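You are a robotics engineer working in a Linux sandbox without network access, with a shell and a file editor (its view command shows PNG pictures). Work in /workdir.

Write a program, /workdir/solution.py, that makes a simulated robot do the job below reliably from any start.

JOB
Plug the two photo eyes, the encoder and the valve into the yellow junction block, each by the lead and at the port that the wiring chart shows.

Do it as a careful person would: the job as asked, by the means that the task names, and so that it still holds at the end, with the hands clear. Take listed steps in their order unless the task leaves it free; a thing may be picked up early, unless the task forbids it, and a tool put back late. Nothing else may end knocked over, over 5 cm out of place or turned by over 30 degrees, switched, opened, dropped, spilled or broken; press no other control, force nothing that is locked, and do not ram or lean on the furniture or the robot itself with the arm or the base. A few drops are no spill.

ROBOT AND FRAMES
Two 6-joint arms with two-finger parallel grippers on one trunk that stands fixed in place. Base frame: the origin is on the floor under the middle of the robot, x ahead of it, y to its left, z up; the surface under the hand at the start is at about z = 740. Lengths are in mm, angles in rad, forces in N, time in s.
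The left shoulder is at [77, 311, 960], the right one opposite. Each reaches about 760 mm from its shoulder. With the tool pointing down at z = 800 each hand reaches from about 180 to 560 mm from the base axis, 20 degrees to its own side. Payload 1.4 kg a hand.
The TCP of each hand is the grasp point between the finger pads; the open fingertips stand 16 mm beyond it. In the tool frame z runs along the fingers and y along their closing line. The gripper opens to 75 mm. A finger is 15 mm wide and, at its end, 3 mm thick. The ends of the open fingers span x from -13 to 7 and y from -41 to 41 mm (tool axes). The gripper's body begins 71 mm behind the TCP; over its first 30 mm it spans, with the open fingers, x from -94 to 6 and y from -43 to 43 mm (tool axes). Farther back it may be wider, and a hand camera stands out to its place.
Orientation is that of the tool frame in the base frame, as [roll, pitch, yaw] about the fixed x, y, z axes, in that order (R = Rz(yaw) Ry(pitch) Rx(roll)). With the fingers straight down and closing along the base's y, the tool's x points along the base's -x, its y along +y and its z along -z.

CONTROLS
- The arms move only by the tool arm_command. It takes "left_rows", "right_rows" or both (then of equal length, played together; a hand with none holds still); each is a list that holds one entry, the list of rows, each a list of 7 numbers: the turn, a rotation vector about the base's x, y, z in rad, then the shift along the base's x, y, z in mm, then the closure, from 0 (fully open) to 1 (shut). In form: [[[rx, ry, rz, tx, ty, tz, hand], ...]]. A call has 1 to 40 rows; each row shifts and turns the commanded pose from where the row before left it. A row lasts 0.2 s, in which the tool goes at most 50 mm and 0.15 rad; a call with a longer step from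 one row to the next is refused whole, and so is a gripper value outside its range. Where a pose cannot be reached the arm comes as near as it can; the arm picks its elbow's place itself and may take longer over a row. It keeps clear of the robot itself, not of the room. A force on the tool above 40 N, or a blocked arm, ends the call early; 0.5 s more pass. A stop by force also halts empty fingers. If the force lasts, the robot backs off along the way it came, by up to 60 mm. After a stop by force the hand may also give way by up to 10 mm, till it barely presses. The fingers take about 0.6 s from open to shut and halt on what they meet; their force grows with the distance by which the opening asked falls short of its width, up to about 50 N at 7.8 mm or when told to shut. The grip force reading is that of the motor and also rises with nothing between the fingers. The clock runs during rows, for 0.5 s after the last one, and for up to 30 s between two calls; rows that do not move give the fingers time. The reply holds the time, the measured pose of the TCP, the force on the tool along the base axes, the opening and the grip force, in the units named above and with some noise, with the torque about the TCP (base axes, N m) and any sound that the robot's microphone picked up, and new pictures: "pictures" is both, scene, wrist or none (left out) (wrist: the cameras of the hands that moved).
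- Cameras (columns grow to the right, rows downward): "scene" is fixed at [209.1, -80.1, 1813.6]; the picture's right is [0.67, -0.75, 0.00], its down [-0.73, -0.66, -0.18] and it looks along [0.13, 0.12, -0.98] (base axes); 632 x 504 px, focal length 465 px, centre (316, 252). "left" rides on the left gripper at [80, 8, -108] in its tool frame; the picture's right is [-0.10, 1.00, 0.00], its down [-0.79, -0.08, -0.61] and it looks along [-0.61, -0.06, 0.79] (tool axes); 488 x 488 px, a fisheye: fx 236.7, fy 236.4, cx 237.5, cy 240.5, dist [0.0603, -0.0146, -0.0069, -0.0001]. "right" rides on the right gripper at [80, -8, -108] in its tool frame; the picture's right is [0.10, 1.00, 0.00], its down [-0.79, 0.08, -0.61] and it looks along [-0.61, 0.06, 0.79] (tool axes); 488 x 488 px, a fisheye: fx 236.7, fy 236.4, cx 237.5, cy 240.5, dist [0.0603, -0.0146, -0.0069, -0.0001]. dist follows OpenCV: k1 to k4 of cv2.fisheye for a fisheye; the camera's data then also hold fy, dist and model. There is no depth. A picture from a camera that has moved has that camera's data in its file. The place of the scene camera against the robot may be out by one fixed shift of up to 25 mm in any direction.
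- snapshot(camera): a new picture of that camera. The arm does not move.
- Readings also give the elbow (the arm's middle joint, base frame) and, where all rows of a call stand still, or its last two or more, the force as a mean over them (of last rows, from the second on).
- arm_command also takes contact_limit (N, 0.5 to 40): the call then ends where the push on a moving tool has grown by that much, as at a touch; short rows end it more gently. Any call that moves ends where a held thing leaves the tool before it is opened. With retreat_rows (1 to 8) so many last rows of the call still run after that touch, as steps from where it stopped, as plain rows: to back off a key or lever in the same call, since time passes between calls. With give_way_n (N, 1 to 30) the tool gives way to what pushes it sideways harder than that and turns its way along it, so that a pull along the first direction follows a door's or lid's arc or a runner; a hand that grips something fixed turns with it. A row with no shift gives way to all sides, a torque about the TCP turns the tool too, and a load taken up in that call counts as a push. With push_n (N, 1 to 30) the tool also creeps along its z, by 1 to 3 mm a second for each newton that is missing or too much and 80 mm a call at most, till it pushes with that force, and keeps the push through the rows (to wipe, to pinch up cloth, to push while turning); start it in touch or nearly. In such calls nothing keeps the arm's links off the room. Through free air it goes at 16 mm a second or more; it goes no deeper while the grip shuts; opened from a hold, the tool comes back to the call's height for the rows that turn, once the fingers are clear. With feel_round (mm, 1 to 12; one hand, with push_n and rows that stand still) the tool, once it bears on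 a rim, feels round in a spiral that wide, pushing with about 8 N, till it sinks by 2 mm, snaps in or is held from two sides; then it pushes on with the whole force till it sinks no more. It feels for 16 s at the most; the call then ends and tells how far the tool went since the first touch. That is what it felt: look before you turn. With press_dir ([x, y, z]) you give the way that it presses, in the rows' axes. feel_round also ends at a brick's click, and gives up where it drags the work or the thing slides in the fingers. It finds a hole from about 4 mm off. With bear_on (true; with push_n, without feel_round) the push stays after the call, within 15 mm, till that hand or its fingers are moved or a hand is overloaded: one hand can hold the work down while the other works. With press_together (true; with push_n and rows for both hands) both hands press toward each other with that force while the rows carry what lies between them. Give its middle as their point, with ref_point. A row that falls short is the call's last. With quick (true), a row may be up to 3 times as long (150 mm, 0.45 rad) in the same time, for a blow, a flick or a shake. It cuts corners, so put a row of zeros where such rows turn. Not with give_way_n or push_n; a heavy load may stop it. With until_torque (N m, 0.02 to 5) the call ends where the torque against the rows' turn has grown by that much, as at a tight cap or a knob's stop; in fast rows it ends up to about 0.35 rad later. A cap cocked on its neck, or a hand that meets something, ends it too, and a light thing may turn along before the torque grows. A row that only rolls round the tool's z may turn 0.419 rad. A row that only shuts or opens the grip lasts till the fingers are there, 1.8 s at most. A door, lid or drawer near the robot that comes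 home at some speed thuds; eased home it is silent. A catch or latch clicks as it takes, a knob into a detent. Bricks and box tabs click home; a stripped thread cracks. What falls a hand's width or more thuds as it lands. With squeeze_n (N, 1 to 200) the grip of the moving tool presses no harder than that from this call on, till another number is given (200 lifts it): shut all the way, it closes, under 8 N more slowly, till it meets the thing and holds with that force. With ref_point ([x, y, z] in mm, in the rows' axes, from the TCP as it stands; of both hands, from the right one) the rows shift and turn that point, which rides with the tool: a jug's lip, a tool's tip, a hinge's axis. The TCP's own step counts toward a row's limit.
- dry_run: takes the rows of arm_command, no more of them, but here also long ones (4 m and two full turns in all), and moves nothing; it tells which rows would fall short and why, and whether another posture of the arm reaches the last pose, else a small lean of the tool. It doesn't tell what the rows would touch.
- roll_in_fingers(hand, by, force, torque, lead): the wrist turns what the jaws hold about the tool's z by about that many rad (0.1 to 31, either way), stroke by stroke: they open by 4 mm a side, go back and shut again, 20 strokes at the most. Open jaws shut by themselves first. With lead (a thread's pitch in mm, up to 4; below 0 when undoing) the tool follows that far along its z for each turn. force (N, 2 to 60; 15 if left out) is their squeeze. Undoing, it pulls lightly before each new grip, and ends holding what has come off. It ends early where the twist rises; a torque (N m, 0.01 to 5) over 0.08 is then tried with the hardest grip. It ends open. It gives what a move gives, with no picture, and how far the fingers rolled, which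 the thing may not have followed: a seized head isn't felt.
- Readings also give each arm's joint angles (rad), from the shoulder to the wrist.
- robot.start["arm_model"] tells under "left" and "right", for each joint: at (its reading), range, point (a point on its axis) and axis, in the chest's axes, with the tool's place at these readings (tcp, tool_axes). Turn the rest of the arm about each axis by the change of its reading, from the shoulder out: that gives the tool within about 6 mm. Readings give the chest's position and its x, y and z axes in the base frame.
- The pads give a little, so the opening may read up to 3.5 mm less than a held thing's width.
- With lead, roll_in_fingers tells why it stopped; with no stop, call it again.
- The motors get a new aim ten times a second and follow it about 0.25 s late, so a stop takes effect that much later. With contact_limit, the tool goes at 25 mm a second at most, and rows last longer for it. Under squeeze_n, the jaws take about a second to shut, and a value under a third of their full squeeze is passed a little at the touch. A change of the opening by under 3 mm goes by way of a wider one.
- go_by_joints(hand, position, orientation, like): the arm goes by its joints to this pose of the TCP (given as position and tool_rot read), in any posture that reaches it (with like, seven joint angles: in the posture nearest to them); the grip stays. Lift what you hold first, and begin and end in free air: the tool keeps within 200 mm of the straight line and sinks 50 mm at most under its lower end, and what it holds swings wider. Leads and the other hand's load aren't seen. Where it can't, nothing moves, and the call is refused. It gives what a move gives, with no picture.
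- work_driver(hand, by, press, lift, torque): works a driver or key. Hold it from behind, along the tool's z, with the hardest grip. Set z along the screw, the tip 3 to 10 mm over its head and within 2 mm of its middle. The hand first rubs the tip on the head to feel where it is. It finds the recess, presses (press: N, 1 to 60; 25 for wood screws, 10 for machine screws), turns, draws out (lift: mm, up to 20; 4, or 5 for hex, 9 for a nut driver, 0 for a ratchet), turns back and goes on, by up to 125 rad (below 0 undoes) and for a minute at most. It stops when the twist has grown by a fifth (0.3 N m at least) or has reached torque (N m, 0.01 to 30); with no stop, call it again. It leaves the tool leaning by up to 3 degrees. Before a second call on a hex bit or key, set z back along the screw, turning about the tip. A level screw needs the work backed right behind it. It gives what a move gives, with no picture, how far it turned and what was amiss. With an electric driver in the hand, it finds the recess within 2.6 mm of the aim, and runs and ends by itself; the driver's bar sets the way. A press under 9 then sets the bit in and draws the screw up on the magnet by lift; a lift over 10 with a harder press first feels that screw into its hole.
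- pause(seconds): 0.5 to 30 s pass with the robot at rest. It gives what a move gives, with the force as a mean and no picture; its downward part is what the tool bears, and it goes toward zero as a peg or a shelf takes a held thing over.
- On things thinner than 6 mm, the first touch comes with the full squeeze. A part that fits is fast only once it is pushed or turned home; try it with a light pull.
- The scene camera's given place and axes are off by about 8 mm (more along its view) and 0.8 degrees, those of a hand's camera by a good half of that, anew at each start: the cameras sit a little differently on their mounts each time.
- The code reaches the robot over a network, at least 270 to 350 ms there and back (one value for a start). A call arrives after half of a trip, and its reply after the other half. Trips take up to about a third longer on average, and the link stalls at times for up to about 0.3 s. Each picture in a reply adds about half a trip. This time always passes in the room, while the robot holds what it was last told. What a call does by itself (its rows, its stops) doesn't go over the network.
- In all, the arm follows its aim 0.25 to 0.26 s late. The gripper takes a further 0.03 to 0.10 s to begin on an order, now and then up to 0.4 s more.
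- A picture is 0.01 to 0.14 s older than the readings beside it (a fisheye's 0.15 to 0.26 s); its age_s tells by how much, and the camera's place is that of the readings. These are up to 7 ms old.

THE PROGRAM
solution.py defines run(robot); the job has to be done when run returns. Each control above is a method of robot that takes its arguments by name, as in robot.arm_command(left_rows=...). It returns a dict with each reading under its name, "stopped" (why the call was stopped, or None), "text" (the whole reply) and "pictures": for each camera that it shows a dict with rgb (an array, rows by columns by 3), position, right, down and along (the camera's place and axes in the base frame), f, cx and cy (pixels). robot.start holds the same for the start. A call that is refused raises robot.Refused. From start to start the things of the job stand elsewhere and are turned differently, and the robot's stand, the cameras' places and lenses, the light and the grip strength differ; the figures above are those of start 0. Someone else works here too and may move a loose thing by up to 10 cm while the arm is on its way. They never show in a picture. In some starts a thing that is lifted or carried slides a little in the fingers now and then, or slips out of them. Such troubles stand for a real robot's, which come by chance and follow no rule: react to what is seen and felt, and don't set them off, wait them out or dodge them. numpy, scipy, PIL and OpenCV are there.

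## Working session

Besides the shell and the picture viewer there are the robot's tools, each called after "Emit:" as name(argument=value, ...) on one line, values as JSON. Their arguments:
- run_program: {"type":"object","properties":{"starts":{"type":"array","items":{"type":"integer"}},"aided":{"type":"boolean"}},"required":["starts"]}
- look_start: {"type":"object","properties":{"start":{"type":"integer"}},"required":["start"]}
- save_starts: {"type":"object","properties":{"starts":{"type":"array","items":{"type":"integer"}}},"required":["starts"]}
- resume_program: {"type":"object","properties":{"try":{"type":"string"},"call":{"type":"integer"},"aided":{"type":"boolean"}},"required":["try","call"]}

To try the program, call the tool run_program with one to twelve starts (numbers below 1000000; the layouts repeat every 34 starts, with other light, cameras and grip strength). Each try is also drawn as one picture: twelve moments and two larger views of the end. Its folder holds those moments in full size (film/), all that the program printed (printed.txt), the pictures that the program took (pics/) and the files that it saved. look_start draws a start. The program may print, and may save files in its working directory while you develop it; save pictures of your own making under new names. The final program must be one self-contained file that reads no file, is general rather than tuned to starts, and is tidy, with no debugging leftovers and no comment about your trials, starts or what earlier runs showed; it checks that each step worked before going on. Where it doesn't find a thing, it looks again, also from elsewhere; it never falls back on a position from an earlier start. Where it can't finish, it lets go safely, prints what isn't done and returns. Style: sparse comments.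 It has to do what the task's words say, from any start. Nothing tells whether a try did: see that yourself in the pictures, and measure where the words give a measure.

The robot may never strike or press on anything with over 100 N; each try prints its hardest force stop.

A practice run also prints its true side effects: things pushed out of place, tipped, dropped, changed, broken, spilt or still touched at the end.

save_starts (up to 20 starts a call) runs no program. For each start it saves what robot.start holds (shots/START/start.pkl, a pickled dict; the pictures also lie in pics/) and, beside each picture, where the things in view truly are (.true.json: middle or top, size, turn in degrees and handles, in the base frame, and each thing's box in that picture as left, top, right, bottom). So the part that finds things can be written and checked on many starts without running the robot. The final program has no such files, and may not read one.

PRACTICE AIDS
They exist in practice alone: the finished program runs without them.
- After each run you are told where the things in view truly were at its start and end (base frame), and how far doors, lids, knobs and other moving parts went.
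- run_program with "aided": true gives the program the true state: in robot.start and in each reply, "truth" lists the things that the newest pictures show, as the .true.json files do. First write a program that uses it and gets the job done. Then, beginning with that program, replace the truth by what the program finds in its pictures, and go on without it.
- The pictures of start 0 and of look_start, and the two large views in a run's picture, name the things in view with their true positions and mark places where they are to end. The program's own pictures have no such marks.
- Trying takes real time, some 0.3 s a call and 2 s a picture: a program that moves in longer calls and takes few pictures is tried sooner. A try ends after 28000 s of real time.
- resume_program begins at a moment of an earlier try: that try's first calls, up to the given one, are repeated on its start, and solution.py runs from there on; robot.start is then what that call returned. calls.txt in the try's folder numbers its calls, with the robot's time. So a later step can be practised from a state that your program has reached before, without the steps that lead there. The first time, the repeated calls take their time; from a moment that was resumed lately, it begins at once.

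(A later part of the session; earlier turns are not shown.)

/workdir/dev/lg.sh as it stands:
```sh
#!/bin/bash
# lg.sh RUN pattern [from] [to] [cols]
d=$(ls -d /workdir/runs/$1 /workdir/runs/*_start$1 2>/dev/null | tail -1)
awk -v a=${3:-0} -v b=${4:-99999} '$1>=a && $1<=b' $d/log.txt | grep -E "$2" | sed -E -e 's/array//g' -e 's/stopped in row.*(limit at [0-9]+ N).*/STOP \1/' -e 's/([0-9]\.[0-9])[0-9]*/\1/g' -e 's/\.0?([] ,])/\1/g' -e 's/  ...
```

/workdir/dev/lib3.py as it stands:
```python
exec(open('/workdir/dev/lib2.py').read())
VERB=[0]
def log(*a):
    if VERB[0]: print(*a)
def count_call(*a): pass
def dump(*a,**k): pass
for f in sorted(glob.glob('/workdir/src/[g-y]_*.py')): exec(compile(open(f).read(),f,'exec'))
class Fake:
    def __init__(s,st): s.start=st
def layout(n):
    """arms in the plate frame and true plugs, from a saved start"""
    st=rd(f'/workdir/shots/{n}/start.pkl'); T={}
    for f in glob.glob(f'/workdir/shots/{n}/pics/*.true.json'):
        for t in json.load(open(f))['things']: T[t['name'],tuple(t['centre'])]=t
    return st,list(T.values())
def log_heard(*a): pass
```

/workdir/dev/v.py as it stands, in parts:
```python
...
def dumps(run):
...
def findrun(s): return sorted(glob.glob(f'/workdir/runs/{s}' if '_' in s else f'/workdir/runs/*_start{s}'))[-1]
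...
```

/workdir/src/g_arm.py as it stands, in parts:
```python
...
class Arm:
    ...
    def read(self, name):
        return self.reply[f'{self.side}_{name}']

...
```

Emit:
run_program(starts=[12,23,26,80,91,94,0,16,36,41,43,59], aided=true)

```text
start 12: the program ran to its end; ended at 1585 s after 666 calls; force stops 0; side effects: none; picture: runs/037_start12/film.png
truly, at the start (base frame, mm): orange lead middle [508.0, 46.0, 743.0]; orange plug middle [486.0, 305.0, 747.0], turned -176.0 degrees; orange plug middle [529.0, -213.0, 747.0], turned 5.0 degrees; green lead middle [438.0, -57.0, 743.0]; green plug middle [437.0, 202.0, 747.0], turned 180.0 degrees; green plug middle [440.0, -317.0, 747.0], turned 180.0 degrees; purple lead middle [604.0, -55.0, 744.0]; purple plug middle [566.0, 200.0, 746.0], turned 6.0 degrees; purple plug middle [633.0, -311.0, 746.0], turned 176.0 degrees; black lead middle [499.0, -123.0, 743.0]; black plug middle [472.0, 135.0, 747.0], turned -175.0 degrees; black plug middle [527.0, -382.0, 747.0], turned -174.0 degrees
truly, at the end (base frame, mm): orange lead middle [406.0, 123.0, 893.0]; orange plug middle [350.0, 246.0, 807.0], turned 107.0 degrees; orange plug middle [350.0, -31.0, 795.0], turned 135.0 degrees; green lead middle [412.0, 124.0, 903.0]; green plug middle [350.0, 151.0, 807.0], turned 115.0 degrees; green plug middle [350.0, 45.0, 795.0], turned 123.0 degrees; purple lead middle [371.0, -260.0, 908.0]; purple plug middle [350.0, -145.0, 797.0], turned -51.0 degrees; purple plug middle [360.0, -250.0, 825.0], turned -149.0 degrees; black lead middle [401.0, -210.0, 909.0]; black plug middle [350.0, -69.0, 795.0], turned 41.0 degrees; black plug middle [366.0, -346.0, 809.0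], turned -160.0 degrees
92 purple free True
132 green carried
180 green A in
220 black carried
258 orange carried
308 orange C in
349 purple carried
402 purple F in
452 black D in
507 green far eye in
549 purple encoder in
591 orange near eye in
634 black valve in

start 23: the program ran to its end; ended at 1483 s after 646 calls; force stops 0; side effects: none; picture: runs/037_start23/film.png
truly, at the start (base frame, mm): orange lead middle [588.0, 110.0, 743.0]; orange plug middle [557.0, 366.0, 747.0], turned 4.0 degrees; orange plug middle [627.0, -146.0, 747.0], turned 8.0 degrees; green lead middle [540.0, -11.0, 743.0]; green plug middle [533.0, 249.0, 747.0], turned -179.0 degrees; green plug middle [547.0, -270.0, 747.0], turned -179.0 degrees; purple lead middle [724.0, 31.0, 746.0]; purple plug middle [778.0, 281.0, 746.0], turned -6.0 degrees; purple plug middle [668.0, -222.0, 747.0], turned 169.0 degrees; black lead middle [579.0, 30.0, 744.0]; black plug middle [587.0, 288.0, 747.0], turned 180.0 degrees; black plug middle [597.0, -228.0, 746.0], turned 7.0 degrees
truly, at the end (base frame, mm): orange lead middle [505.0, 167.0, 899.0]; orange plug middle [450.0, 295.0, 807.0], turned 29.0 degrees; orange plug middle [450.0, 19.0, 797.0], turned -162.0 degrees; green lead middle [511.0, 164.0, 910.0]; green plug middle [450.0, 200.0, 807.0], turned 52.0 degrees; green plug middle [450.0, 95.0, 795.0], turned -180.0 degrees; purple lead middle [412.0, -106.0, 887.0]; purple plug middle [450.0, -95.0, 795.0], turned -67.0 degrees; purple plug middle [460.0, -201.0, 825.0], turned 67.0 degrees; black lead middle [504.0, -166.0, 909.0]; black plug middle [451.0, -19.0, 795.0], turned -5.0 degrees; black plug middle [466.0, -295.0, 807.0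], turned -167.0 degrees
86 purple free True
127 green carried
177 green A in
217 black carried
255 orange carried
304 orange C in
345 purple carried
394 purple F in
444 black D in
495 green far eye in
537 purple encoder in
578 orange near eye in
619 black valve in

start 26: the program ran to its end; ended at 1595 s after 706 calls; force stops 0; side effects: none; picture: runs/037_start26/film.png
truly, at the start (base frame, mm): orange lead middle [567.0, 88.0, 743.0]; orange plug middle [567.0, 348.0, 747.0], turned 180.0 degrees; orange plug middle [567.0, -171.0, 747.0], turned 0.0 degrees; green lead middle [537.0, 24.0, 743.0]; green plug middle [544.0, 283.0, 747.0], turned 178.0 degrees; green plug middle [531.0, -236.0, 747.0], turned 178.0 degrees; purple lead middle [701.0, -60.0, 744.0]; purple plug middle [659.0, 196.0, 747.0], turned -171.0 degrees; purple plug middle [743.0, -315.0, 747.0], turned -170.0 degrees; black lead middle [594.0, 13.0, 743.0]; black plug middle [597.0, 273.0, 747.0], turned 178.0 degrees; black plug middle [591.0, -247.0, 747.0], turned 179.0 degrees
truly, at the end (base frame, mm): orange lead middle [504.0, 168.0, 899.0]; orange plug middle [450.0, 295.0, 807.0], turned 46.0 degrees; orange plug middle [450.0, 19.0, 795.0], turned -177.0 degrees; green lead middle [510.0, 162.0, 912.0]; green plug middle [450.0, 200.0, 807.0], turned 43.0 degrees; green plug middle [450.0, 95.0, 795.0], turned -176.0 degrees; purple lead middle [524.0, -204.0, 846.0]; purple plug middle [450.0, -95.0, 795.0], turned -6.0 degrees; purple plug middle [460.0, -200.0, 825.0], turned -113.0 degrees; black lead middle [512.0, -165.0, 901.0]; black plug middle [450.0, -19.0, 795.0], turned 1.0 degrees; black plug middle [466.0, -295.0, 807.0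], turned 171.0 degrees
99 purple free True
139 green carried
177 orange carried
225 green A in
276 orange C in
316 black carried
355 purple carried
419 purple F in
485 black D in
538 green far eye in
580 purple encoder in
623 orange near eye in
680 black valve in

start 80: the program ran to its end; ended at 1634 s after 675 calls; force stops 0; side effects: none; picture: runs/037_start80/film.png
truly, at the start (base frame, mm): orange lead middle [508.0, 46.0, 743.0]; orange plug middle [486.0, 305.0, 747.0], turned -176.0 degrees; orange plug middle [529.0, -213.0, 747.0], turned 5.0 degrees; green lead middle [438.0, -57.0, 743.0]; green plug middle [437.0, 202.0, 747.0], turned 180.0 degrees; green plug middle [440.0, -317.0, 747.0], turned 180.0 degrees; purple lead middle [604.0, -55.0, 744.0]; purple plug middle [566.0, 200.0, 746.0], turned 6.0 degrees; purple plug middle [633.0, -311.0, 746.0], turned 176.0 degrees; black lead middle [499.0, -123.0, 743.0]; black plug middle [472.0, 135.0, 747.0], turned -175.0 degrees; black plug middle [527.0, -382.0, 747.0], turned -174.0 degrees; wiring chart middle [725.0, 21.0, 873.0], turned -97.0 degrees
truly, at the end (base frame, mm): orange lead middle [404.0, 121.0, 897.0]; orange plug middle [350.0, 245.0, 807.0], turned 104.0 degrees; orange plug middle [350.0, -31.0, 795.0], turned 140.0 degrees; green lead middle [416.0, 127.0, 894.0]; green plug middle [350.0, 150.0, 807.0], turned 131.0 degrees; green plug middle [350.0, 45.0, 795.0], turned 118.0 degrees; purple lead middle [392.0, -269.0, 864.0]; purple plug middle [350.0, -145.0, 795.0], turned -52.0 degrees; purple plug middle [360.0, -250.0, 825.0], turned -174.0 degrees; black lead middle [410.0, -207.0, 903.0]; black plug middle [350.0, -69.0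, 795.0], turned 43.0 degrees; black plug middle [366.0, -345.0, 807.0], turned -157.0 degrees
91 purple free True
131 green carried
179 green A in
219 black carried
257 orange carried
306 orange C in
347 purple carried
410 purple F in
460 black D in
513 green far eye in
555 purple encoder in
597 orange near eye in
639 black valve in

start 91: the program ran to its end; ended at 1604 s after 666 calls; force stops 0; side effects: none; picture: runs/037_start91/film.png
truly, at the start (base frame, mm): orange lead middle [588.0, 110.0, 743.0]; orange plug middle [557.0, 366.0, 747.0], turned 4.0 degrees; orange plug middle [627.0, -146.0, 747.0], turned 8.0 degrees; green lead middle [540.0, -11.0, 743.0]; green plug middle [533.0, 249.0, 747.0], turned -179.0 degrees; green plug middle [547.0, -270.0, 747.0], turned -179.0 degrees; purple lead middle [724.0, 31.0, 746.0]; purple plug middle [778.0, 281.0, 746.0], turned -6.0 degrees; purple plug middle [668.0, -222.0, 747.0], turned 169.0 degrees; black lead middle [579.0, 30.0, 744.0]; black plug middle [587.0, 288.0, 747.0], turned 180.0 degrees; black plug middle [597.0, -228.0, 746.0], turned 7.0 degrees
truly, at the end (base frame, mm): orange lead middle [506.0, 170.0, 896.0]; orange plug middle [451.0, 295.0, 807.0], turned 52.0 degrees; orange plug middle [450.0, 19.0, 795.0], turned -173.0 degrees; green lead middle [514.0, 162.0, 909.0]; green plug middle [450.0, 200.0, 807.0], turned 47.0 degrees; green plug middle [450.0, 95.0, 795.0], turned 176.0 degrees; purple lead middle [405.0, -108.0, 881.0]; purple plug middle [449.0, -95.0, 796.0], turned -50.0 degrees; purple plug middle [460.0, -200.0, 825.0], turned 64.0 degrees; black lead middle [502.0, -165.0, 906.0]; black plug middle [450.0, -20.0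, 795.0], turned -169.0 degrees; black plug middle [466.0, -295.0, 807.0], turned -45.0 degrees
90 purple free True
135 green carried
175 black carried
224 green A in
263 orange carried
317 orange C in
358 purple carried
407 purple F in
463 black D in
514 green far eye in
556 purple encoder in
597 orange near eye in
638 black valve in

start 94: the program ran to its end; ended at 1889 s after 793 calls; force stops 0; side effects: none; picture: runs/037_start94/film.png
truly, at the start (base frame, mm): orange lead middle [567.0, 88.0, 743.0]; orange plug middle [567.0, 348.0, 747.0], turned 180.0 degrees; orange plug middle [567.0, -171.0, 747.0], turned 0.0 degrees; green lead middle [537.0, 24.0, 743.0]; green plug middle [544.0, 283.0, 747.0], turned 178.0 degrees; green plug middle [531.0, -236.0, 747.0], turned 178.0 degrees; purple lead middle [701.0, -60.0, 744.0]; purple plug middle [659.0, 196.0, 747.0], turned -171.0 degrees; purple plug middle [743.0, -315.0, 747.0], turned -170.0 degrees; black lead middle [594.0, 13.0, 743.0]; black plug middle [597.0, 273.0, 747.0], turned 178.0 degrees; black plug middle [591.0, -247.0, 747.0], turned 179.0 degrees
truly, at the end (base frame, mm): orange lead middle [514.0, 174.0, 881.0]; orange plug middle [451.0, 295.0, 807.0], turned 48.0 degrees; orange plug middle [450.0, 19.0, 795.0], turned -170.0 degrees; green lead middle [520.0, 178.0, 892.0]; green plug middle [450.0, 200.0, 808.0], turned 65.0 degrees; green plug middle [450.0, 95.0, 795.0], turned -177.0 degrees; purple lead middle [498.0, -218.0, 849.0]; purple plug middle [450.0, -96.0, 795.0], turned -68.0 degrees; purple plug middle [460.0, -200.0, 825.0], turned 0.0 degrees; black lead middle [505.0, -159.0, 901.0]; black plug middle [450.0, -19.0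, 795.0], turned -171.0 degrees; black plug middle [467.0, -295.0, 808.0], turned 24.0 degrees
94 purple free True
134 green carried
173 orange carried
223 green A in
272 orange C in
311 black carried
350 purple carried
401 purple F in
439 black fetched
Setback: the fingers missed the black plug
502 black fetched
Setback: the fingers missed the black plug
586 black D in
642 green far eye in
684 purple encoder in
725 orange near eye in
766 black valve in

start 0: the program ran to its end; ended at 1453 s after 605 calls; force stops 0; side effects: none; picture: runs/037_start0/film.png
truly, at the start (base frame, mm): orange lead middle [632.0, -25.0, 744.0]; orange plug middle [644.0, 232.0, 747.0], turned 173.0 degrees; orange plug middle [628.0, -282.0, 747.0], turned -1.0 degrees; green lead middle [550.0, -54.0, 743.0]; green plug middle [556.0, 206.0, 747.0], turned -1.0 degrees; green plug middle [543.0, -313.0, 747.0], turned 178.0 degrees; purple lead middle [678.0, 94.0, 743.0]; purple plug middle [695.0, 353.0, 747.0], turned 176.0 degrees; purple plug middle [662.0, -165.0, 747.0], turned -3.0 degrees; black lead middle [620.0, 56.0, 744.0]; black plug middle [630.0, 314.0, 746.0], turned -5.0 degrees; black plug middle [611.0, -203.0, 747.0], turned -180.0 degrees
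truly, at the end (base frame, mm): orange lead middle [508.0, 166.0, 895.0]; orange plug middle [451.0, 295.0, 807.0], turned 27.0 degrees; orange plug middle [450.0, 19.0, 795.0], turned -155.0 degrees; green lead middle [517.0, 164.0, 905.0]; green plug middle [451.0, 200.0, 808.0], turned 62.0 degrees; green plug middle [450.0, 95.0, 795.0], turned 176.0 degrees; purple lead middle [510.0, -159.0, 928.0]; purple plug middle [450.0, -95.0, 795.0], turned -22.0 degrees; purple plug middle [460.0, -201.0, 825.0], turned -169.0 degrees; black lead middle [511.0, -165.0, 903.0]; black plug middle [450.0, -19.0, 795.0], turned -7.0 degrees; black plug middle [466.0, -295.0, 807.0], turned -171.0 degrees
62 green carried
110 green A in
150 black carried
188 orange carried
238 orange C in
278 purple carried
Setback: the fingers missed the purple plug
351 purple F in
401 black D in
452 green far eye in
494 purple encoder in
535 orange near eye in
578 black valve in

start 16: the program ran to its end; ended at 2373 s after 946 calls; force stops 0; side effects: none; picture: runs/037_start16/film.png
truly, at the start (base frame, mm): orange lead middle [640.0, 86.0, 743.0]; orange plug middle [601.0, 342.0, 747.0], turned 8.0 degrees; orange plug middle [680.0, -170.0, 747.0], turned 9.0 degrees; green lead middle [589.0, 5.0, 743.0]; green plug middle [586.0, 264.0, 747.0], turned 179.0 degrees; green plug middle [592.0, -255.0, 747.0], turned -180.0 degrees; purple lead middle [748.0, 79.0, 743.0]; purple plug middle [770.0, 338.0, 747.0], turned 175.0 degrees; purple plug middle [727.0, -180.0, 747.0], turned -4.0 degrees; black lead middle [649.0, -28.0, 744.0]; black plug middle [663.0, 231.0, 747.0], turned -178.0 degrees; black plug middle [642.0, -287.0, 746.0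], turned 0.0 degrees
truly, at the end (base frame, mm): orange lead middle [557.0, 168.0, 896.0]; orange plug middle [500.0, 295.0, 807.0], turned 28.0 degrees; orange plug middle [500.0, 19.0, 795.0], turned -163.0 degrees; green lead middle [565.0, 163.0, 908.0]; green plug middle [501.0, 200.0, 807.0], turned 44.0 degrees; green plug middle [500.0, 95.0, 795.0], turned -171.0 degrees; purple lead middle [579.0, -177.0, 837.0]; purple plug middle [500.0, -95.0, 796.0], turned -26.0 degrees; purple plug middle [510.0, -201.0, 826.0], turned -162.0 degrees; black lead middle [554.0, -192.0, 806.0]; black plug middle [500.0, -20.0, 796.0], turned 160.0 degrees; black plug middle [574.0, -353.0, 750.0], turned 7.0 degrees
Setback: the plug is out of reach
Setback: the plug is out of reach
Setback: the black plug is not where it seemed
79 black carried
118 green carried
158 black carried
Setback: another cable lies across the black plug
Setback: the fingers missed the black plug
Setback: the fingers missed the black plug
Setback: another cable lies across the black plug
Setback: the fingers missed the black plug
Setback: another cable lies across the black plug
320 orange carried
370 green A in
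422 orange C in
462 purple carried
498 purple fetched
539 purple F in
590 black D in
642 green far eye in
683 purple encoder in
724 orange near eye in
Setback: the fingers missed the black plug
Setback: the black plug is not where it seemed
Setback: the black plug is not where it seemed
840 black fetched
867 black fetched
900 CAP
Setback: the black plug has sprung away
Not done: the black lead is not plugged into valve

start 36: the program ran to its end; ended at 1385 s after 588 calls; force stops 0; side effects: none; picture: runs/037_start36/film.png
truly, at the start (base frame, mm): orange lead middle [626.0, 84.0, 743.0]; orange plug middle [621.0, 344.0, 747.0], turned -179.0 degrees; orange plug middle [631.0, -176.0, 747.0], turned 1.0 degrees; green lead middle [563.0, -135.0, 745.0]; green plug middle [569.0, 122.0, 750.0], turned -174.0 degrees; green plug middle [548.0, -394.0, 746.0], turned 1.0 degrees; purple lead middle [666.0, -132.0, 743.0]; purple plug middle [654.0, 127.0, 747.0], turned -178.0 degrees; purple plug middle [677.0, -392.0, 747.0], turned 3.0 degrees; black lead middle [571.0, 17.0, 744.0]; black plug middle [582.0, 275.0, 747.0], turned 173.0 degrees; black plug middle [566.0, -243.0, 746.0], turned -7.0 degrees
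truly, at the end (base frame, mm): orange lead middle [506.0, 118.0, 897.0]; orange plug middle [451.0, 245.0, 808.0], turned 44.0 degrees; orange plug middle [450.0, -31.0, 795.0], turned -175.0 degrees; green lead middle [516.0, 113.0, 907.0]; green plug middle [450.0, 150.0, 807.0], turned 35.0 degrees; green plug middle [450.0, 45.0, 795.0], turned -172.0 degrees; purple lead middle [516.0, -211.0, 924.0]; purple plug middle [450.0, -145.0, 795.0], turned -20.0 degrees; purple plug middle [460.0, -250.0, 826.0], turned 177.0 degrees; black lead middle [500.0, -214.0, 911.0]; black plug middle [450.0, -69.0, 795.0], turned 20.0 degrees; black plug middle [466.0, -345.0, 807.0], turned 179.0 degrees
62 green carried
112 green A in
151 black carried
189 orange carried
240 orange C in
280 purple carried
330 purple F in
382 black D in
432 green far eye in
476 purple encoder in
519 orange near eye in
561 black valve in

start 41: the program ran to its end; ended at 1433 s after 610 calls; force stops 0; side effects: none; picture: runs/037_start41/film.png
truly, at the start (base frame, mm): orange lead middle [638.0, 30.0, 743.0]; orange plug middle [637.0, 290.0, 747.0], turned 1.0 degrees; orange plug middle [639.0, -229.0, 747.0], turned 1.0 degrees; green lead middle [581.0, -79.0, 743.0]; green plug middle [612.0, 179.0, 747.0], turned -23.0 degrees; green plug middle [566.0, -339.0, 747.0], turned 177.0 degrees; purple lead middle [669.0, -95.0, 743.0]; purple plug middle [693.0, 164.0, 747.0], turned 174.0 degrees; purple plug middle [645.0, -353.0, 747.0], turned -5.0 degrees; black lead middle [593.0, 77.0, 744.0]; black plug middle [583.0, 330.0, 747.0], turned -175.0 degrees; black plug middle [513.0, -156.0, 754.0], turned -22.0 degrees
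truly, at the end (base frame, mm): orange lead middle [508.0, 166.0, 898.0]; orange plug middle [451.0, 295.0, 808.0], turned 23.0 degrees; orange plug middle [450.0, 19.0, 795.0], turned -169.0 degrees; green lead middle [517.0, 157.0, 907.0]; green plug middle [450.0, 200.0, 808.0], turned 30.0 degrees; green plug middle [450.0, 95.0, 795.0], turned -176.0 degrees; purple lead middle [526.0, -163.0, 914.0]; purple plug middle [451.0, -95.0, 796.0], turned -23.0 degrees; purple plug middle [460.0, -201.0, 827.0], turned -172.0 degrees; black lead middle [510.0, -166.0, 904.0]; black plug middle [450.0, -20.0, 795.0], turned -1.0 degrees; black plug middle [466.0, -296.0, 808.0], turned -174.0 degrees
65 black carried
102 green carried
152 green A in
191 orange carried
243 orange C in
284 purple carried
Setback: the fingers missed the purple plug
355 purple F in
405 black D in
457 green far eye in
498 purple encoder in
539 orange near eye in
583 black valve in

start 43: the program ran to its end; ended at 1392 s after 580 calls; force stops 0; side effects: none; picture: runs/037_start43/film.png
truly, at the start (base frame, mm): orange lead middle [659.0, -7.0, 743.0]; orange plug middle [661.0, 251.0, 747.0], turned 1.0 degrees; orange plug middle [666.0, -266.0, 747.0], turned -1.0 degrees; green lead middle [609.0, -22.0, 743.0]; green plug middle [599.0, 237.0, 747.0], turned -179.0 degrees; green plug middle [620.0, -282.0, 747.0], turned -178.0 degrees; purple lead middle [652.0, 85.0, 744.0]; purple plug middle [596.0, 335.0, 747.0], turned 4.0 degrees; purple plug middle [705.0, -166.0, 747.0], turned -176.0 degrees; black lead middle [634.0, 62.0, 744.0]; black plug middle [644.0, 320.0, 747.0], turned -178.0 degrees; black plug middle [640.0, -198.0, 746.0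], turned 1.0 degrees
truly, at the end (base frame, mm): orange lead middle [555.0, 217.0, 898.0]; orange plug middle [500.0, 345.0, 807.0], turned 23.0 degrees; orange plug middle [500.0, 69.0, 795.0], turned -172.0 degrees; green lead middle [563.0, 212.0, 909.0]; green plug middle [500.0, 250.0, 807.0], turned 53.0 degrees; green plug middle [500.0, 145.0, 795.0], turned 178.0 degrees; purple lead middle [567.0, -113.0, 922.0]; purple plug middle [501.0, -45.0, 795.0], turned -23.0 degrees; purple plug middle [510.0, -150.0, 825.0], turned -179.0 degrees; black lead middle [544.0, -114.0, 915.0]; black plug middle [500.0, 31.0, 795.0], turned -21.0 degrees; black plug middle [516.0, -245.0, 807.0], turned -157.0 degrees
63 green carried
111 green A in
151 black carried
190 purple carried
240 purple F in
290 black D in
329 orange carried
379 orange C in
431 green far eye in
472 purple encoder in
514 orange near eye in
555 black valve in

start 59: the program ran to its end; ended at 1539 s after 651 calls; force stops 0; side effects: none; picture: runs/037_start59/film.png
truly, at the start (base frame, mm): orange lead middle [588.0, 127.0, 744.0]; orange plug middle [530.0, 378.0, 747.0], turned 9.0 degrees; orange plug middle [630.0, -126.0, 747.0], turned -162.0 degrees; green lead middle [538.0, 4.0, 744.0]; green plug middle [592.0, 248.0, 751.0], turned -27.0 degrees; green plug middle [546.0, -252.0, 747.0], turned 178.0 degrees; purple lead middle [623.0, -69.0, 743.0]; purple plug middle [668.0, 187.0, 747.0], turned 170.0 degrees; purple plug middle [579.0, -325.0, 747.0], turned 169.0 degrees; black lead middle [586.0, 82.0, 743.0]; black plug middle [589.0, 342.0, 747.0], turned -179.0 degrees; black plug middle [582.0, -178.0, 747.0], turned 174.0 degrees
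truly, at the end (base frame, mm): orange lead middle [508.0, 169.0, 896.0]; orange plug middle [450.0, 295.0, 808.0], turned 42.0 degrees; orange plug middle [451.0, 19.0, 795.0], turned -163.0 degrees; green lead middle [515.0, 164.0, 907.0]; green plug middle [451.0, 200.0, 807.0], turned 51.0 degrees; green plug middle [450.0, 95.0, 795.0], turned -179.0 degrees; purple lead middle [540.0, -174.0, 877.0]; purple plug middle [451.0, -95.0, 796.0], turned 18.0 degrees; purple plug middle [460.0, -200.0, 825.0], turned 160.0 degrees; black lead middle [512.0, -166.0, 902.0]; black plug middle [450.0, -19.0, 796.0], turned 1.0 degrees; black plug middle [466.0, -295.0, 807.0], turned 168.0 degrees
62 green carried
126 green A in
165 black carried
203 orange carried
255 orange C in
295 purple carried
Setback: lost sight of the purple plug
Setback: the purple plug is not where it seemed
Setback: the purple plug is not where it seemed
391 purple F in
440 black D in
492 green far eye in
535 purple encoder in
579 orange near eye in
624 black valve in
```

```bash
cd /workdir; for s in 12 80 23 91 26 94; do echo == $s; grep -E -A1 'moved' runs/037_start$s/log.txt | tr '\n' ' ' | cut -c1-200; echo; grep -E ' pull ' runs/037_start$s/log.txt | awk '{printf "%s:%d ", $4,$5}'; echo; done; OMP_NUM_THREADS=1 python3 - <<'EOF'
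exec(open('/workdir/dev/v.py').read().split("if __name__")[0])
for s in (12,80,23,91,26,94):
    o=[]
    for d in dumps(findrun(f'037_start{s}')):
        for t in d['truth'] or []:
            if 'chart' in t['name']: o.append((d['call'],*map(int,t['centre'][:2]),int(t['yaw'])))
    print(s,o[0],o[-1],'shift %.0f'%np.hypot(o[0][1]-o[-1][1],o[0][2]-o[-1][2]))
EOF
```

```text
== 12
94 208 chart moved [[-25.77   4.37   0.  ]  [ 36.63  -9.3    0.  ]] [(array([388.,  52.]), -106.0, 0)] [] 

-30:1 -10:4 10:8 30:22 50:35 70:39 90:36 110:42 130:39 150:2 
== 80
93 209 chart moved [[-24.2    6.23   0.  ]  [ 37.87  -7.21   0.  ]] [(array([389.,  56.]), -106.0, 0)] [(array([389.,  56.]), -106.0, 0)] 

-30:1 -10:3 10:11 30:24 50:35 70:42 90:38 110:37 130:42 150:6 
== 23
89 198 chart moved [[ 24.92   5.31  -0.  ]  [-10.41  -0.04   0.  ]] [] [(array([406., -36.]), -79.0, 0)] 

-30:2 -10:4 10:7 30:20 50:31 70:44 90:54 110:61 130:3 
== 91
96 227 chart moved [[ 23.79   7.75   0.  ]  [-14.54   1.49   0.  ]] [] [] 

-30:1 -10:5 10:8 30:23 50:36 70:47 90:56 110:57 130:1 
== 26
101 217 chart moved [[-32.89   7.58   0.  ]  [ 59.91 -11.45   0.  ]] [] [(array([384.,  13.]), -108.0, 0)] 

-30:2 -10:8 10:7 30:18 50:28 70:37 90:51 110:63 130:69 150:71 170:68 190:66 210:2 
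== 94
96 222 chart moved [[-35.26   2.44   0.  ]  [ 63.87 -17.21   0.  ]] [(array([385.,  18.]), -108.0, 0)] [(array([385.,  18.]), -108.0, 0)] 

-30:5 -10:5 10:7 30:27 50:32 70:37 90:40 110:42 130:44 150:2 
12 (3, 725, 21, -97) (659, 729, 1, -106) shift 20
80 (2, 725, 21, -97) (668, 729, 5, -106) shift 16
23 (6, 839, -53, -84) (638, 844, -35, -79) shift 19
91 (6, 839, -53, -84) (658, 843, -36, -78) shift 17
26 (2, 814, 40, -95) (701, 825, 13, -108) shift 29
94 (2, 814, 40, -95) (788, 825, 17, -108) shift 25
```

```bash
cd /workdir; cat dev/lgs.sh; bash dev/lgs.sh 037_start16 'plan|###|search|hover|down|shut|held|!!|cover' 20 330 230
```

```text
#!/bin/bash
/workdir/dev/lg.sh $1 "$2" $3 $4 400 | sed -E 's/^([0-9]+ search [a-z]+).* T /\1 T /; s/stopped in row/STOP/' | cut -c1-${5:-110}
24 search orange T [111 344 8] 90 [190 -168 8] 90
24 search green T [96 266 8] 90 [102 -253 8] 90
24 search purple T [280 340 8] 90 [237 -178 8] 90
24 search black T [173 233 8] 90 [152 -285 7] 90
34 search orange T [111 344 8] 90 [190 -168 8] 90
34 search green T [96 266 8] 90 [102 -253 8] 90
34 search purple T [280 340 8] 90 [237 -178 8] 90
34 search black T [173 233 8] 90 [152 -285 7] 90
38 search black T [173 233 8] 90 [152 -285 7] 90
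38 plan inf left [75 -1 -20 0 0 20.5] [125 -558 -95 -10]
38 ### the plug is out of reach
42 search black T [173 233 8] 90 [152 -285 7] 90
42 plan inf left [75 -1 -20 0 0 20.5] [125 -558 -95 -10]
42 ### the plug is out of reach
46 search black T [173 233 8] 90 [152 -285 7] 90
46 plan 63.6 right [75 1 55 1 0 64] [125 -558 -95 20]
49 hover [-29.3 211.4 94.8] [0.6 -0.6 0.3] 0.0 [-151.4 214 6.9] [0.9 0.1 -0] 0.3
49 ### the black plug is not where it seemed
57 search black T [173 232 7] 90 [151 -286 6] 90
57 plan 33.5 left [88 -1 -20 0 0 20.8] [190 359.4 105 -20]
59 hover [172.6 229.1 7.1] [-0 1  -0] 0.8 [172.5 228.9 7.3] [-0 1  -0] 0.9
61 cover 0.0
63 cover 0.0
65 cover 0.0
67 down [-0.8 -1.2 1.1] -0.7 [1 0.1 1.8]
69 shut [-0.9 0.8 2.8] -2.9 [-0.2 -0 -0.2] 12.6 [-2.4 0.4 3.8]
73 held [-10.8 -0.2 13.3] [-1 0 -0] 0.5 12.6
79 ### black carried
89 search orange T [109 344 7] 90 [189 -168 7] 90
89 search green T [95 266 7] 90 [101 -253 7] 90
89 search purple T [278 340 7] 90 [236 -178 7] 90
89 search black T [181 362 7] 90 [147 -149 7] 90
93 search green T [95 266 7] 90 [101 -253 7] 90
93 plan 13.3 left [88 1 -5 0 0 5.8] [80 558 95 -10]
96 hover [96.4 267.9 7.7] [-0 1  -0] 0.8 [96.5 267.9 7.5] [-0 1  0] 0.8
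98 cover 0.0
100 cover 0.0
102 cover 0.0
104 down [0.3 -0.4 1.3] -1.3 [-0.2 -0.2 1.1]
106 shut [0.1 -2.2 3.3] -3.5 [0.4 -0.1 -0.3] 12.6 [-2.6 0.5 2]
110 held [-0.5 -0.4 11.6] [1 0 0] 0.6 12.6
118 ### green carried
128 search orange T [109 344 8] 90 [189 -168 8] 90
128 search green T [77 554 8] 90 [93 37 8] 90
128 search purple T [278 340 8] 90 [236 -178 8] 90
128 search black T [181 362 8] 90 [147 -149 8] 90
133 search black T [181 362 8] 90 [147 -149 8] 90
133 plan 40.4 right [88 -1 20 0 0 22.7] [125 -558 -95 30]
135 hover [146.7 -145.9 6.4] [-0.1 -0.9 -0] 0.7 [146.4 -145.3 7.1] [-0.1  -0.9 0] 0.7 [154.1 -50.1 6.8] [-0.1 -0.9 -0] 0.3
137 cover 0.0
139 cover 0.0
141 cover 0.0
143 down [-0.6 -0.1 1] -1 [-3.9 -1.4 2.4]
145 shut [-1.1 -1.8 2.5] -3 [0.6 -0.1 0.2] 11.9 [1.3 0.3 5.6]
149 held [-9.4 0.1 13.3] [-1 -0 -0] 0.5 11.9
158 ### black carried
167 search orange T [109 343 8] 90 [187 -169 8] 90
167 search green T [77 553 8] 90 [92 36 8] 90
167 search purple T [278 339 8] 90 [234 -179 8] 90
167 search black T [174 -48 9] 88 [114 -559 8] 90
172 search black T [174 -48 9] 88 [114 -559 8] 90
172 plan 55.8 right [63 1 -25 1 0 60.8] [125 -558 -95 20]
174 hover [173.4 -46.4 7.3] [0.1 0.9 0] 0.8 [173.4 -46.3 7.3] [0.1 0.9 -0] 0.8
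176 cover 0.1
178 cover 0.1
180 cover 0.1
180 ### another cable lies across the black plug
187 search black T [174 -48 9] 88 [114 -559 8] 90
187 plan 71.1 right [63 1 -25 0 0 48.7] [125 -558 -95 20]
189 hover [174.8 -46.5 7.1] [0.1 0.9 -0] 0.8 [174.7 -46.4 7.2] [0.1 0.9 -0] 0.8 [168.8 -123.3 6.8] [0.2 0.9 0] 0.3
191 cover 0.0
193 cover 0.0
195 cover 0.0
197 down [2.5 2.6 -2.4] 4.1 [1.6 -0.1 -1.4]
199 shut [0.7 4.9 1] 1.5 [-2.7 0.6 -0] 9.9 [3.8 1.8 3.6]
201 ### the fingers missed the black plug
208 search black T [174 -46 8] 88 [114 -560 8] 90
208 plan 118.9 right [115 -1 -35 0 0 100.5] [125 -558 -95 20]
211 hover [171.8 -50.7 7.6] [0.2 0.9 -0] 0.6 [171.6 -50.9 7.7] [0.2 0.9 -0] 0.6 [165.9 -131.3 6.8] [0.2 0.9 -0] 0.4
213 cover 0.0
215 cover 0.0
217 cover 0.0
219 down [-1.8 -3.6 0.4] 2.3 [3.2 1.1 1.2]
221 shut [1.4 1.5 2.5] -3.2 [-0.4 0 -0] 0 [0.5 -0.2 2.6]
223 ### the fingers missed the black plug
231 search black T [182 -45 9] 88 [115 -559 8] 90
231 plan 58.3 left [115 1 -50 1 0 70.5] [110 251.6 95 -10]
234 hover [178.4 -40.9 7.8] [0.2 0.9 -0] 0.7 [178.3 -40.8 7.9] [0.2 0.9 -0] 0.7 [171.2 -143.6 6.5] [0.5  0.8 0] 0.4
236 cover 0.2
238 cover 0.1
240 cover 0.1
240 ### another cable lies across the black plug
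247 search black T [182 -45 9] 88 [115 -559 8] 90
247 plan 85.1 left [88 -1 -50 1 0 72.4] [110 251.6 95 -10]
250 hover [178.8 -50.8 6.6] [0.2 0.9 -0] 0.7 [172.6 -53.9 8.5] [0 1  -0] 0.8 [170.3 -140.8  6.9] [0.2 0.9 -0] 0.4
252 cover 0.0
254 cover 0.0
256 cover 0.0
258 down [0 -1.8 1.3] 0.5 [-4.7 2.2 3.2]
260 shut [-1.1 7 2.3] -6.9 [-0.9 0.1 0.5] 0.1 [-0.6 0.5 2.5]
262 ### the fingers missed the black plug
269 search black T [183 -45 9] 88 [115 -559 8] 90
269 plan 112.4 left [102 1 -55 1 0 81.7] [110 251.6 95 -10]
272 hover [182 -46 6.5] [0.1 0.9 0] 0.9 [181.9 -46 6.6] [0.1 0.9 0] 0.9 [175.2 -143.1 7.6] [-0 -1  -0] 0.4
274 cover 0.2
276 cover 0.2
278 cover 0.2
278 ### another cable lies across the black plug
291 search orange T [108 345 8] 90 [189 -169 8] 90
291 search green T [78 553 8] 90 [92 36 8] 90
291 search purple T [278 339 8] 90 [235 -179 8] 90
291 search black T [183 -45 9] 88 [115 -559 8] 90
295 search orange T [108 345 8] 90 [189 -169 8] 90
295 plan 19 left [88 1 -10 0 0 10.8] [125 558 95 -20]
298 hover [110.5  347.7 7.7] [-0.1 0.9 -0] 0.8 [110.5 347.5 7.3] [-0.1 0.9 -0] 0.8
300 cover 0.0
302 cover 0.0
304 cover 0.0
306 down [-0.1 -1.1 1.5] -1.7 [0 0.2 2.5]
308 shut [-0.1 -3.4 3.1] -3.6 [0.2 0.1 0] 12.1 [0.9 0.3 6.6]
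312 held [-2.6 -0.5 12.5] [1 0 0] 0.7 12.0
320 ### orange carried
330 search orange T [123 553 8] 90 [118 36 8] 90
330 search green T [77 553 8] 90 [92 36 8] 90
330 search purple T [278 339 8] 90 [235 -179 8] 90
330 search black T [160 -26 8] 90 [99 -542 8] 90
```

View /workdir/runs/037_start16/film.png

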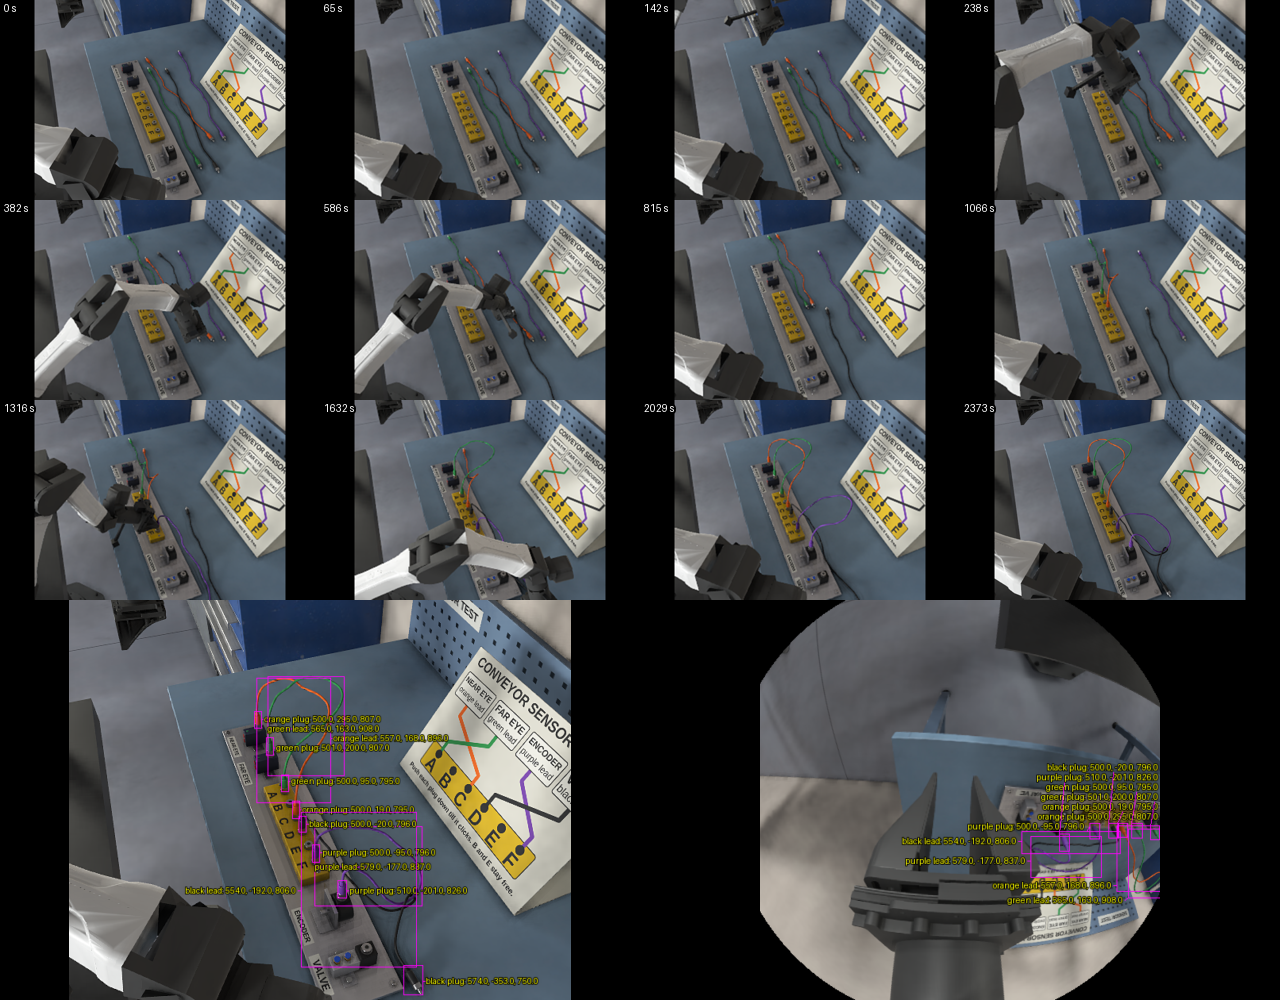

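```bash
cd /workdir && wc -l src/* && bash dev/lgs.sh 037_start16 'plan|###|search|hover|down|shut|held|caged|!!' 700 950 200
```

```text
   48 src/a_head.py
   61 src/b_cam.py
  223 src/c_model.py
   40 src/d_plate.py
  101 src/e_see.py
  120 src/e_spot.py
   36 src/e_wiring.py
   69 src/f_kin.py
  171 src/g_arm.py
  278 src/h_plan.py
  590 src/j_job.py
 1737 total
701 shut [-0.7 -3.5 1.6] -1.8 [0.5 0.1 0.1] 12.3 [0.4 -0.6 5.2]
705 held [0.9 -0.2 12] [0.8 -0 0.4] 0.7 12.3
708 held [0.9 -0.2 12.3] [0.8 0 0.4] 0.7 12.3
710 held [1 -0.2 12.3] [0.8 0 0.4] 0.7 12.3
712 held [0.9 -0.2 12.3] [0.8 0 0.4] 0.7 12.3
714 held [1 -0.2 12.3] [0.8 0 0.4] 0.7 12.3
718 held [0.8 -0.2 12.3] [0.8 -0 0.4] 0.8 12.2
720 !! heard: snap
721 held [1.1 -0.2 12.3] [0.8 0 0.4] 0.7 12.2
724 ### orange near eye in
729 search black T [8 -18 57] 4 [113 -447 8] 90
731 search black T [8 -18 57] 4 [113 -447 8] 90
733 search black T [8 -18 57] 4 [113 -447 8] 90
737 search black T [8 -18 57] 4 [113 -447 8] 90
739 search black T [8 -18 57] 4 [113 -447 8] 90
739 plan 76.7 right [63 1 -20 0 -10 76.7] None
743 hover [64.3  -279.1 16] [-0.3 0.9 0] 0.5 [58.3 -214.9 17] [-0.5  -0.8 0] 0.4
752 down [3.3 5.9 -0.8] 4.1 [3.9 -0.7 9.9]
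754 shut [-3.4 -4.9 4.3] -6.7 [0.9 -0.8 -0] 0 [0.7 -1.1 9.9]
756 ### the fingers missed the black plug
763 search black T [8 -18 57] 4 [113 -447 8] 90
765 search black T [8 -18 57] 4 [113 -447 8] 90
767 search black T [8 -18 57] 4 [113 -447 8] 90
771 search black T [8 -18 57] 4 [113 -447 8] 90
773 search black T [8 -18 57] 4 [113 -447 8] 90
773 plan 271.1 right [63 1 55 0 -20 227.7] None
778 hover [-17.5 118.3 59.2] [0.9 0.3 -0.2] 0.0 [-121.1 24.8 7] [0.9 -0.4  0] 0.4
778 ### the black plug is not where it seemed
785 search black T [8 -18 57] 4 [113 -447 8] 90
787 search black T [8 -18 57] 4 [113 -447 8] 90
789 search black T [8 -18 57] 4 [113 -447 8] 90
793 search black T [8 -18 57] 4 [113 -447 8] 90
793 plan 127.8 right [75 1 -60 1 0 70.6] [105 -380 -90 10]
798 hover [54.8 -212.9 25.8] [-0.1 0.8 -0.4] 0.0 [-3 -266.6 17.5] [-0.6 0.7 -0] 0.3
798 ### the black plug is not where it seemed
805 search black T [9 -18 57] 4 [113 -447 8] 90
807 search black T [9 -18 57] 4 [113 -447 8] 90
809 search black T [9 -18 57] 4 [113 -447 8] 90
813 search black T [9 -18 57] 4 [113 -447 8] 90
815 search black T [9 -18 57] 4 [113 -447 8] 90
815 plan 132.6 right [88 1 -15 1 0 58.7] [90 -340 -90 10]
820 hover [67.2 -278.2 6.6] [-0.4 0.9 0] 0.5 [57.6  -216.3 17] [-0.5 -0.8 0] 0.4 [67.1  -278.1 7] [-0.4 0.9 -0] 0.3
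828 down [0.1 -0.8 1.5] -1.7 [-4.2 0.9 0.3]
830 shut [0 -1.3 2.2] -2.5 [0.1 0.2 0.1] 2.9 [-1.4 -0.6 4]
834 held [18.7 -4.9 12.8] [1 -0 0] 0.2 2.9
840 ### black fetched
844 search black T [8 -20 57] 5 [112 -163 8] 90
844 plan 184.5 right [102 1 -15 1 0 132.7] [90 -340 -90 10]
847 hover [112.4 -163.7 6.6] [-0.1 0.9 0] 0.3 [33 -169.8  17.1] [0.3  -0.9 0] 0.4 [62.3 -275.1 17] [0 -1  -0] 0.4
855 down [-1.1 0.5 0.6] -0.2 [-4.7 -1 0.9]
857 shut [-0.7 -1.6 1.8] -1.9 [0.4 0.3 0] 5.6 [1.1 0.3 3.7]
861 held [26.3 1.2 8] [0.9 0.1 -0.2] 0.4 5.6
867 ### black fetched
894 search black T [8 -19 57] 4 [83 -336 10] 81
896 search black T [8 -19 57] 4 [83 -336 10] 81
896 plan 185.4 right [88 1 0 0 0 230.8] [105 -420 -90 10]
898 hover [88.7 -339.9 6.4] [0.3 -0.9 0] 0.3 [54.4 -306.6 16.9] [0.4 -0.8 -0] 0.5 [102.7 -335.8 6.2] [0.1 -0.9 0] 0.5
900 ### CAP
906 down [0.2 -2 -2] 2 [2.9 1.1 1.8]
908 shut [-0.9 -6.4 1.2] -1.3 [4.4 -0.4 -0.5] 11.9 [4.4 0.9 5.3]
912 held [3.3 0.3 11] [1 -0 0] 0.4 11.8
919 caged [103.9 -420.3 7]
919 ### the black plug has sprung away
```

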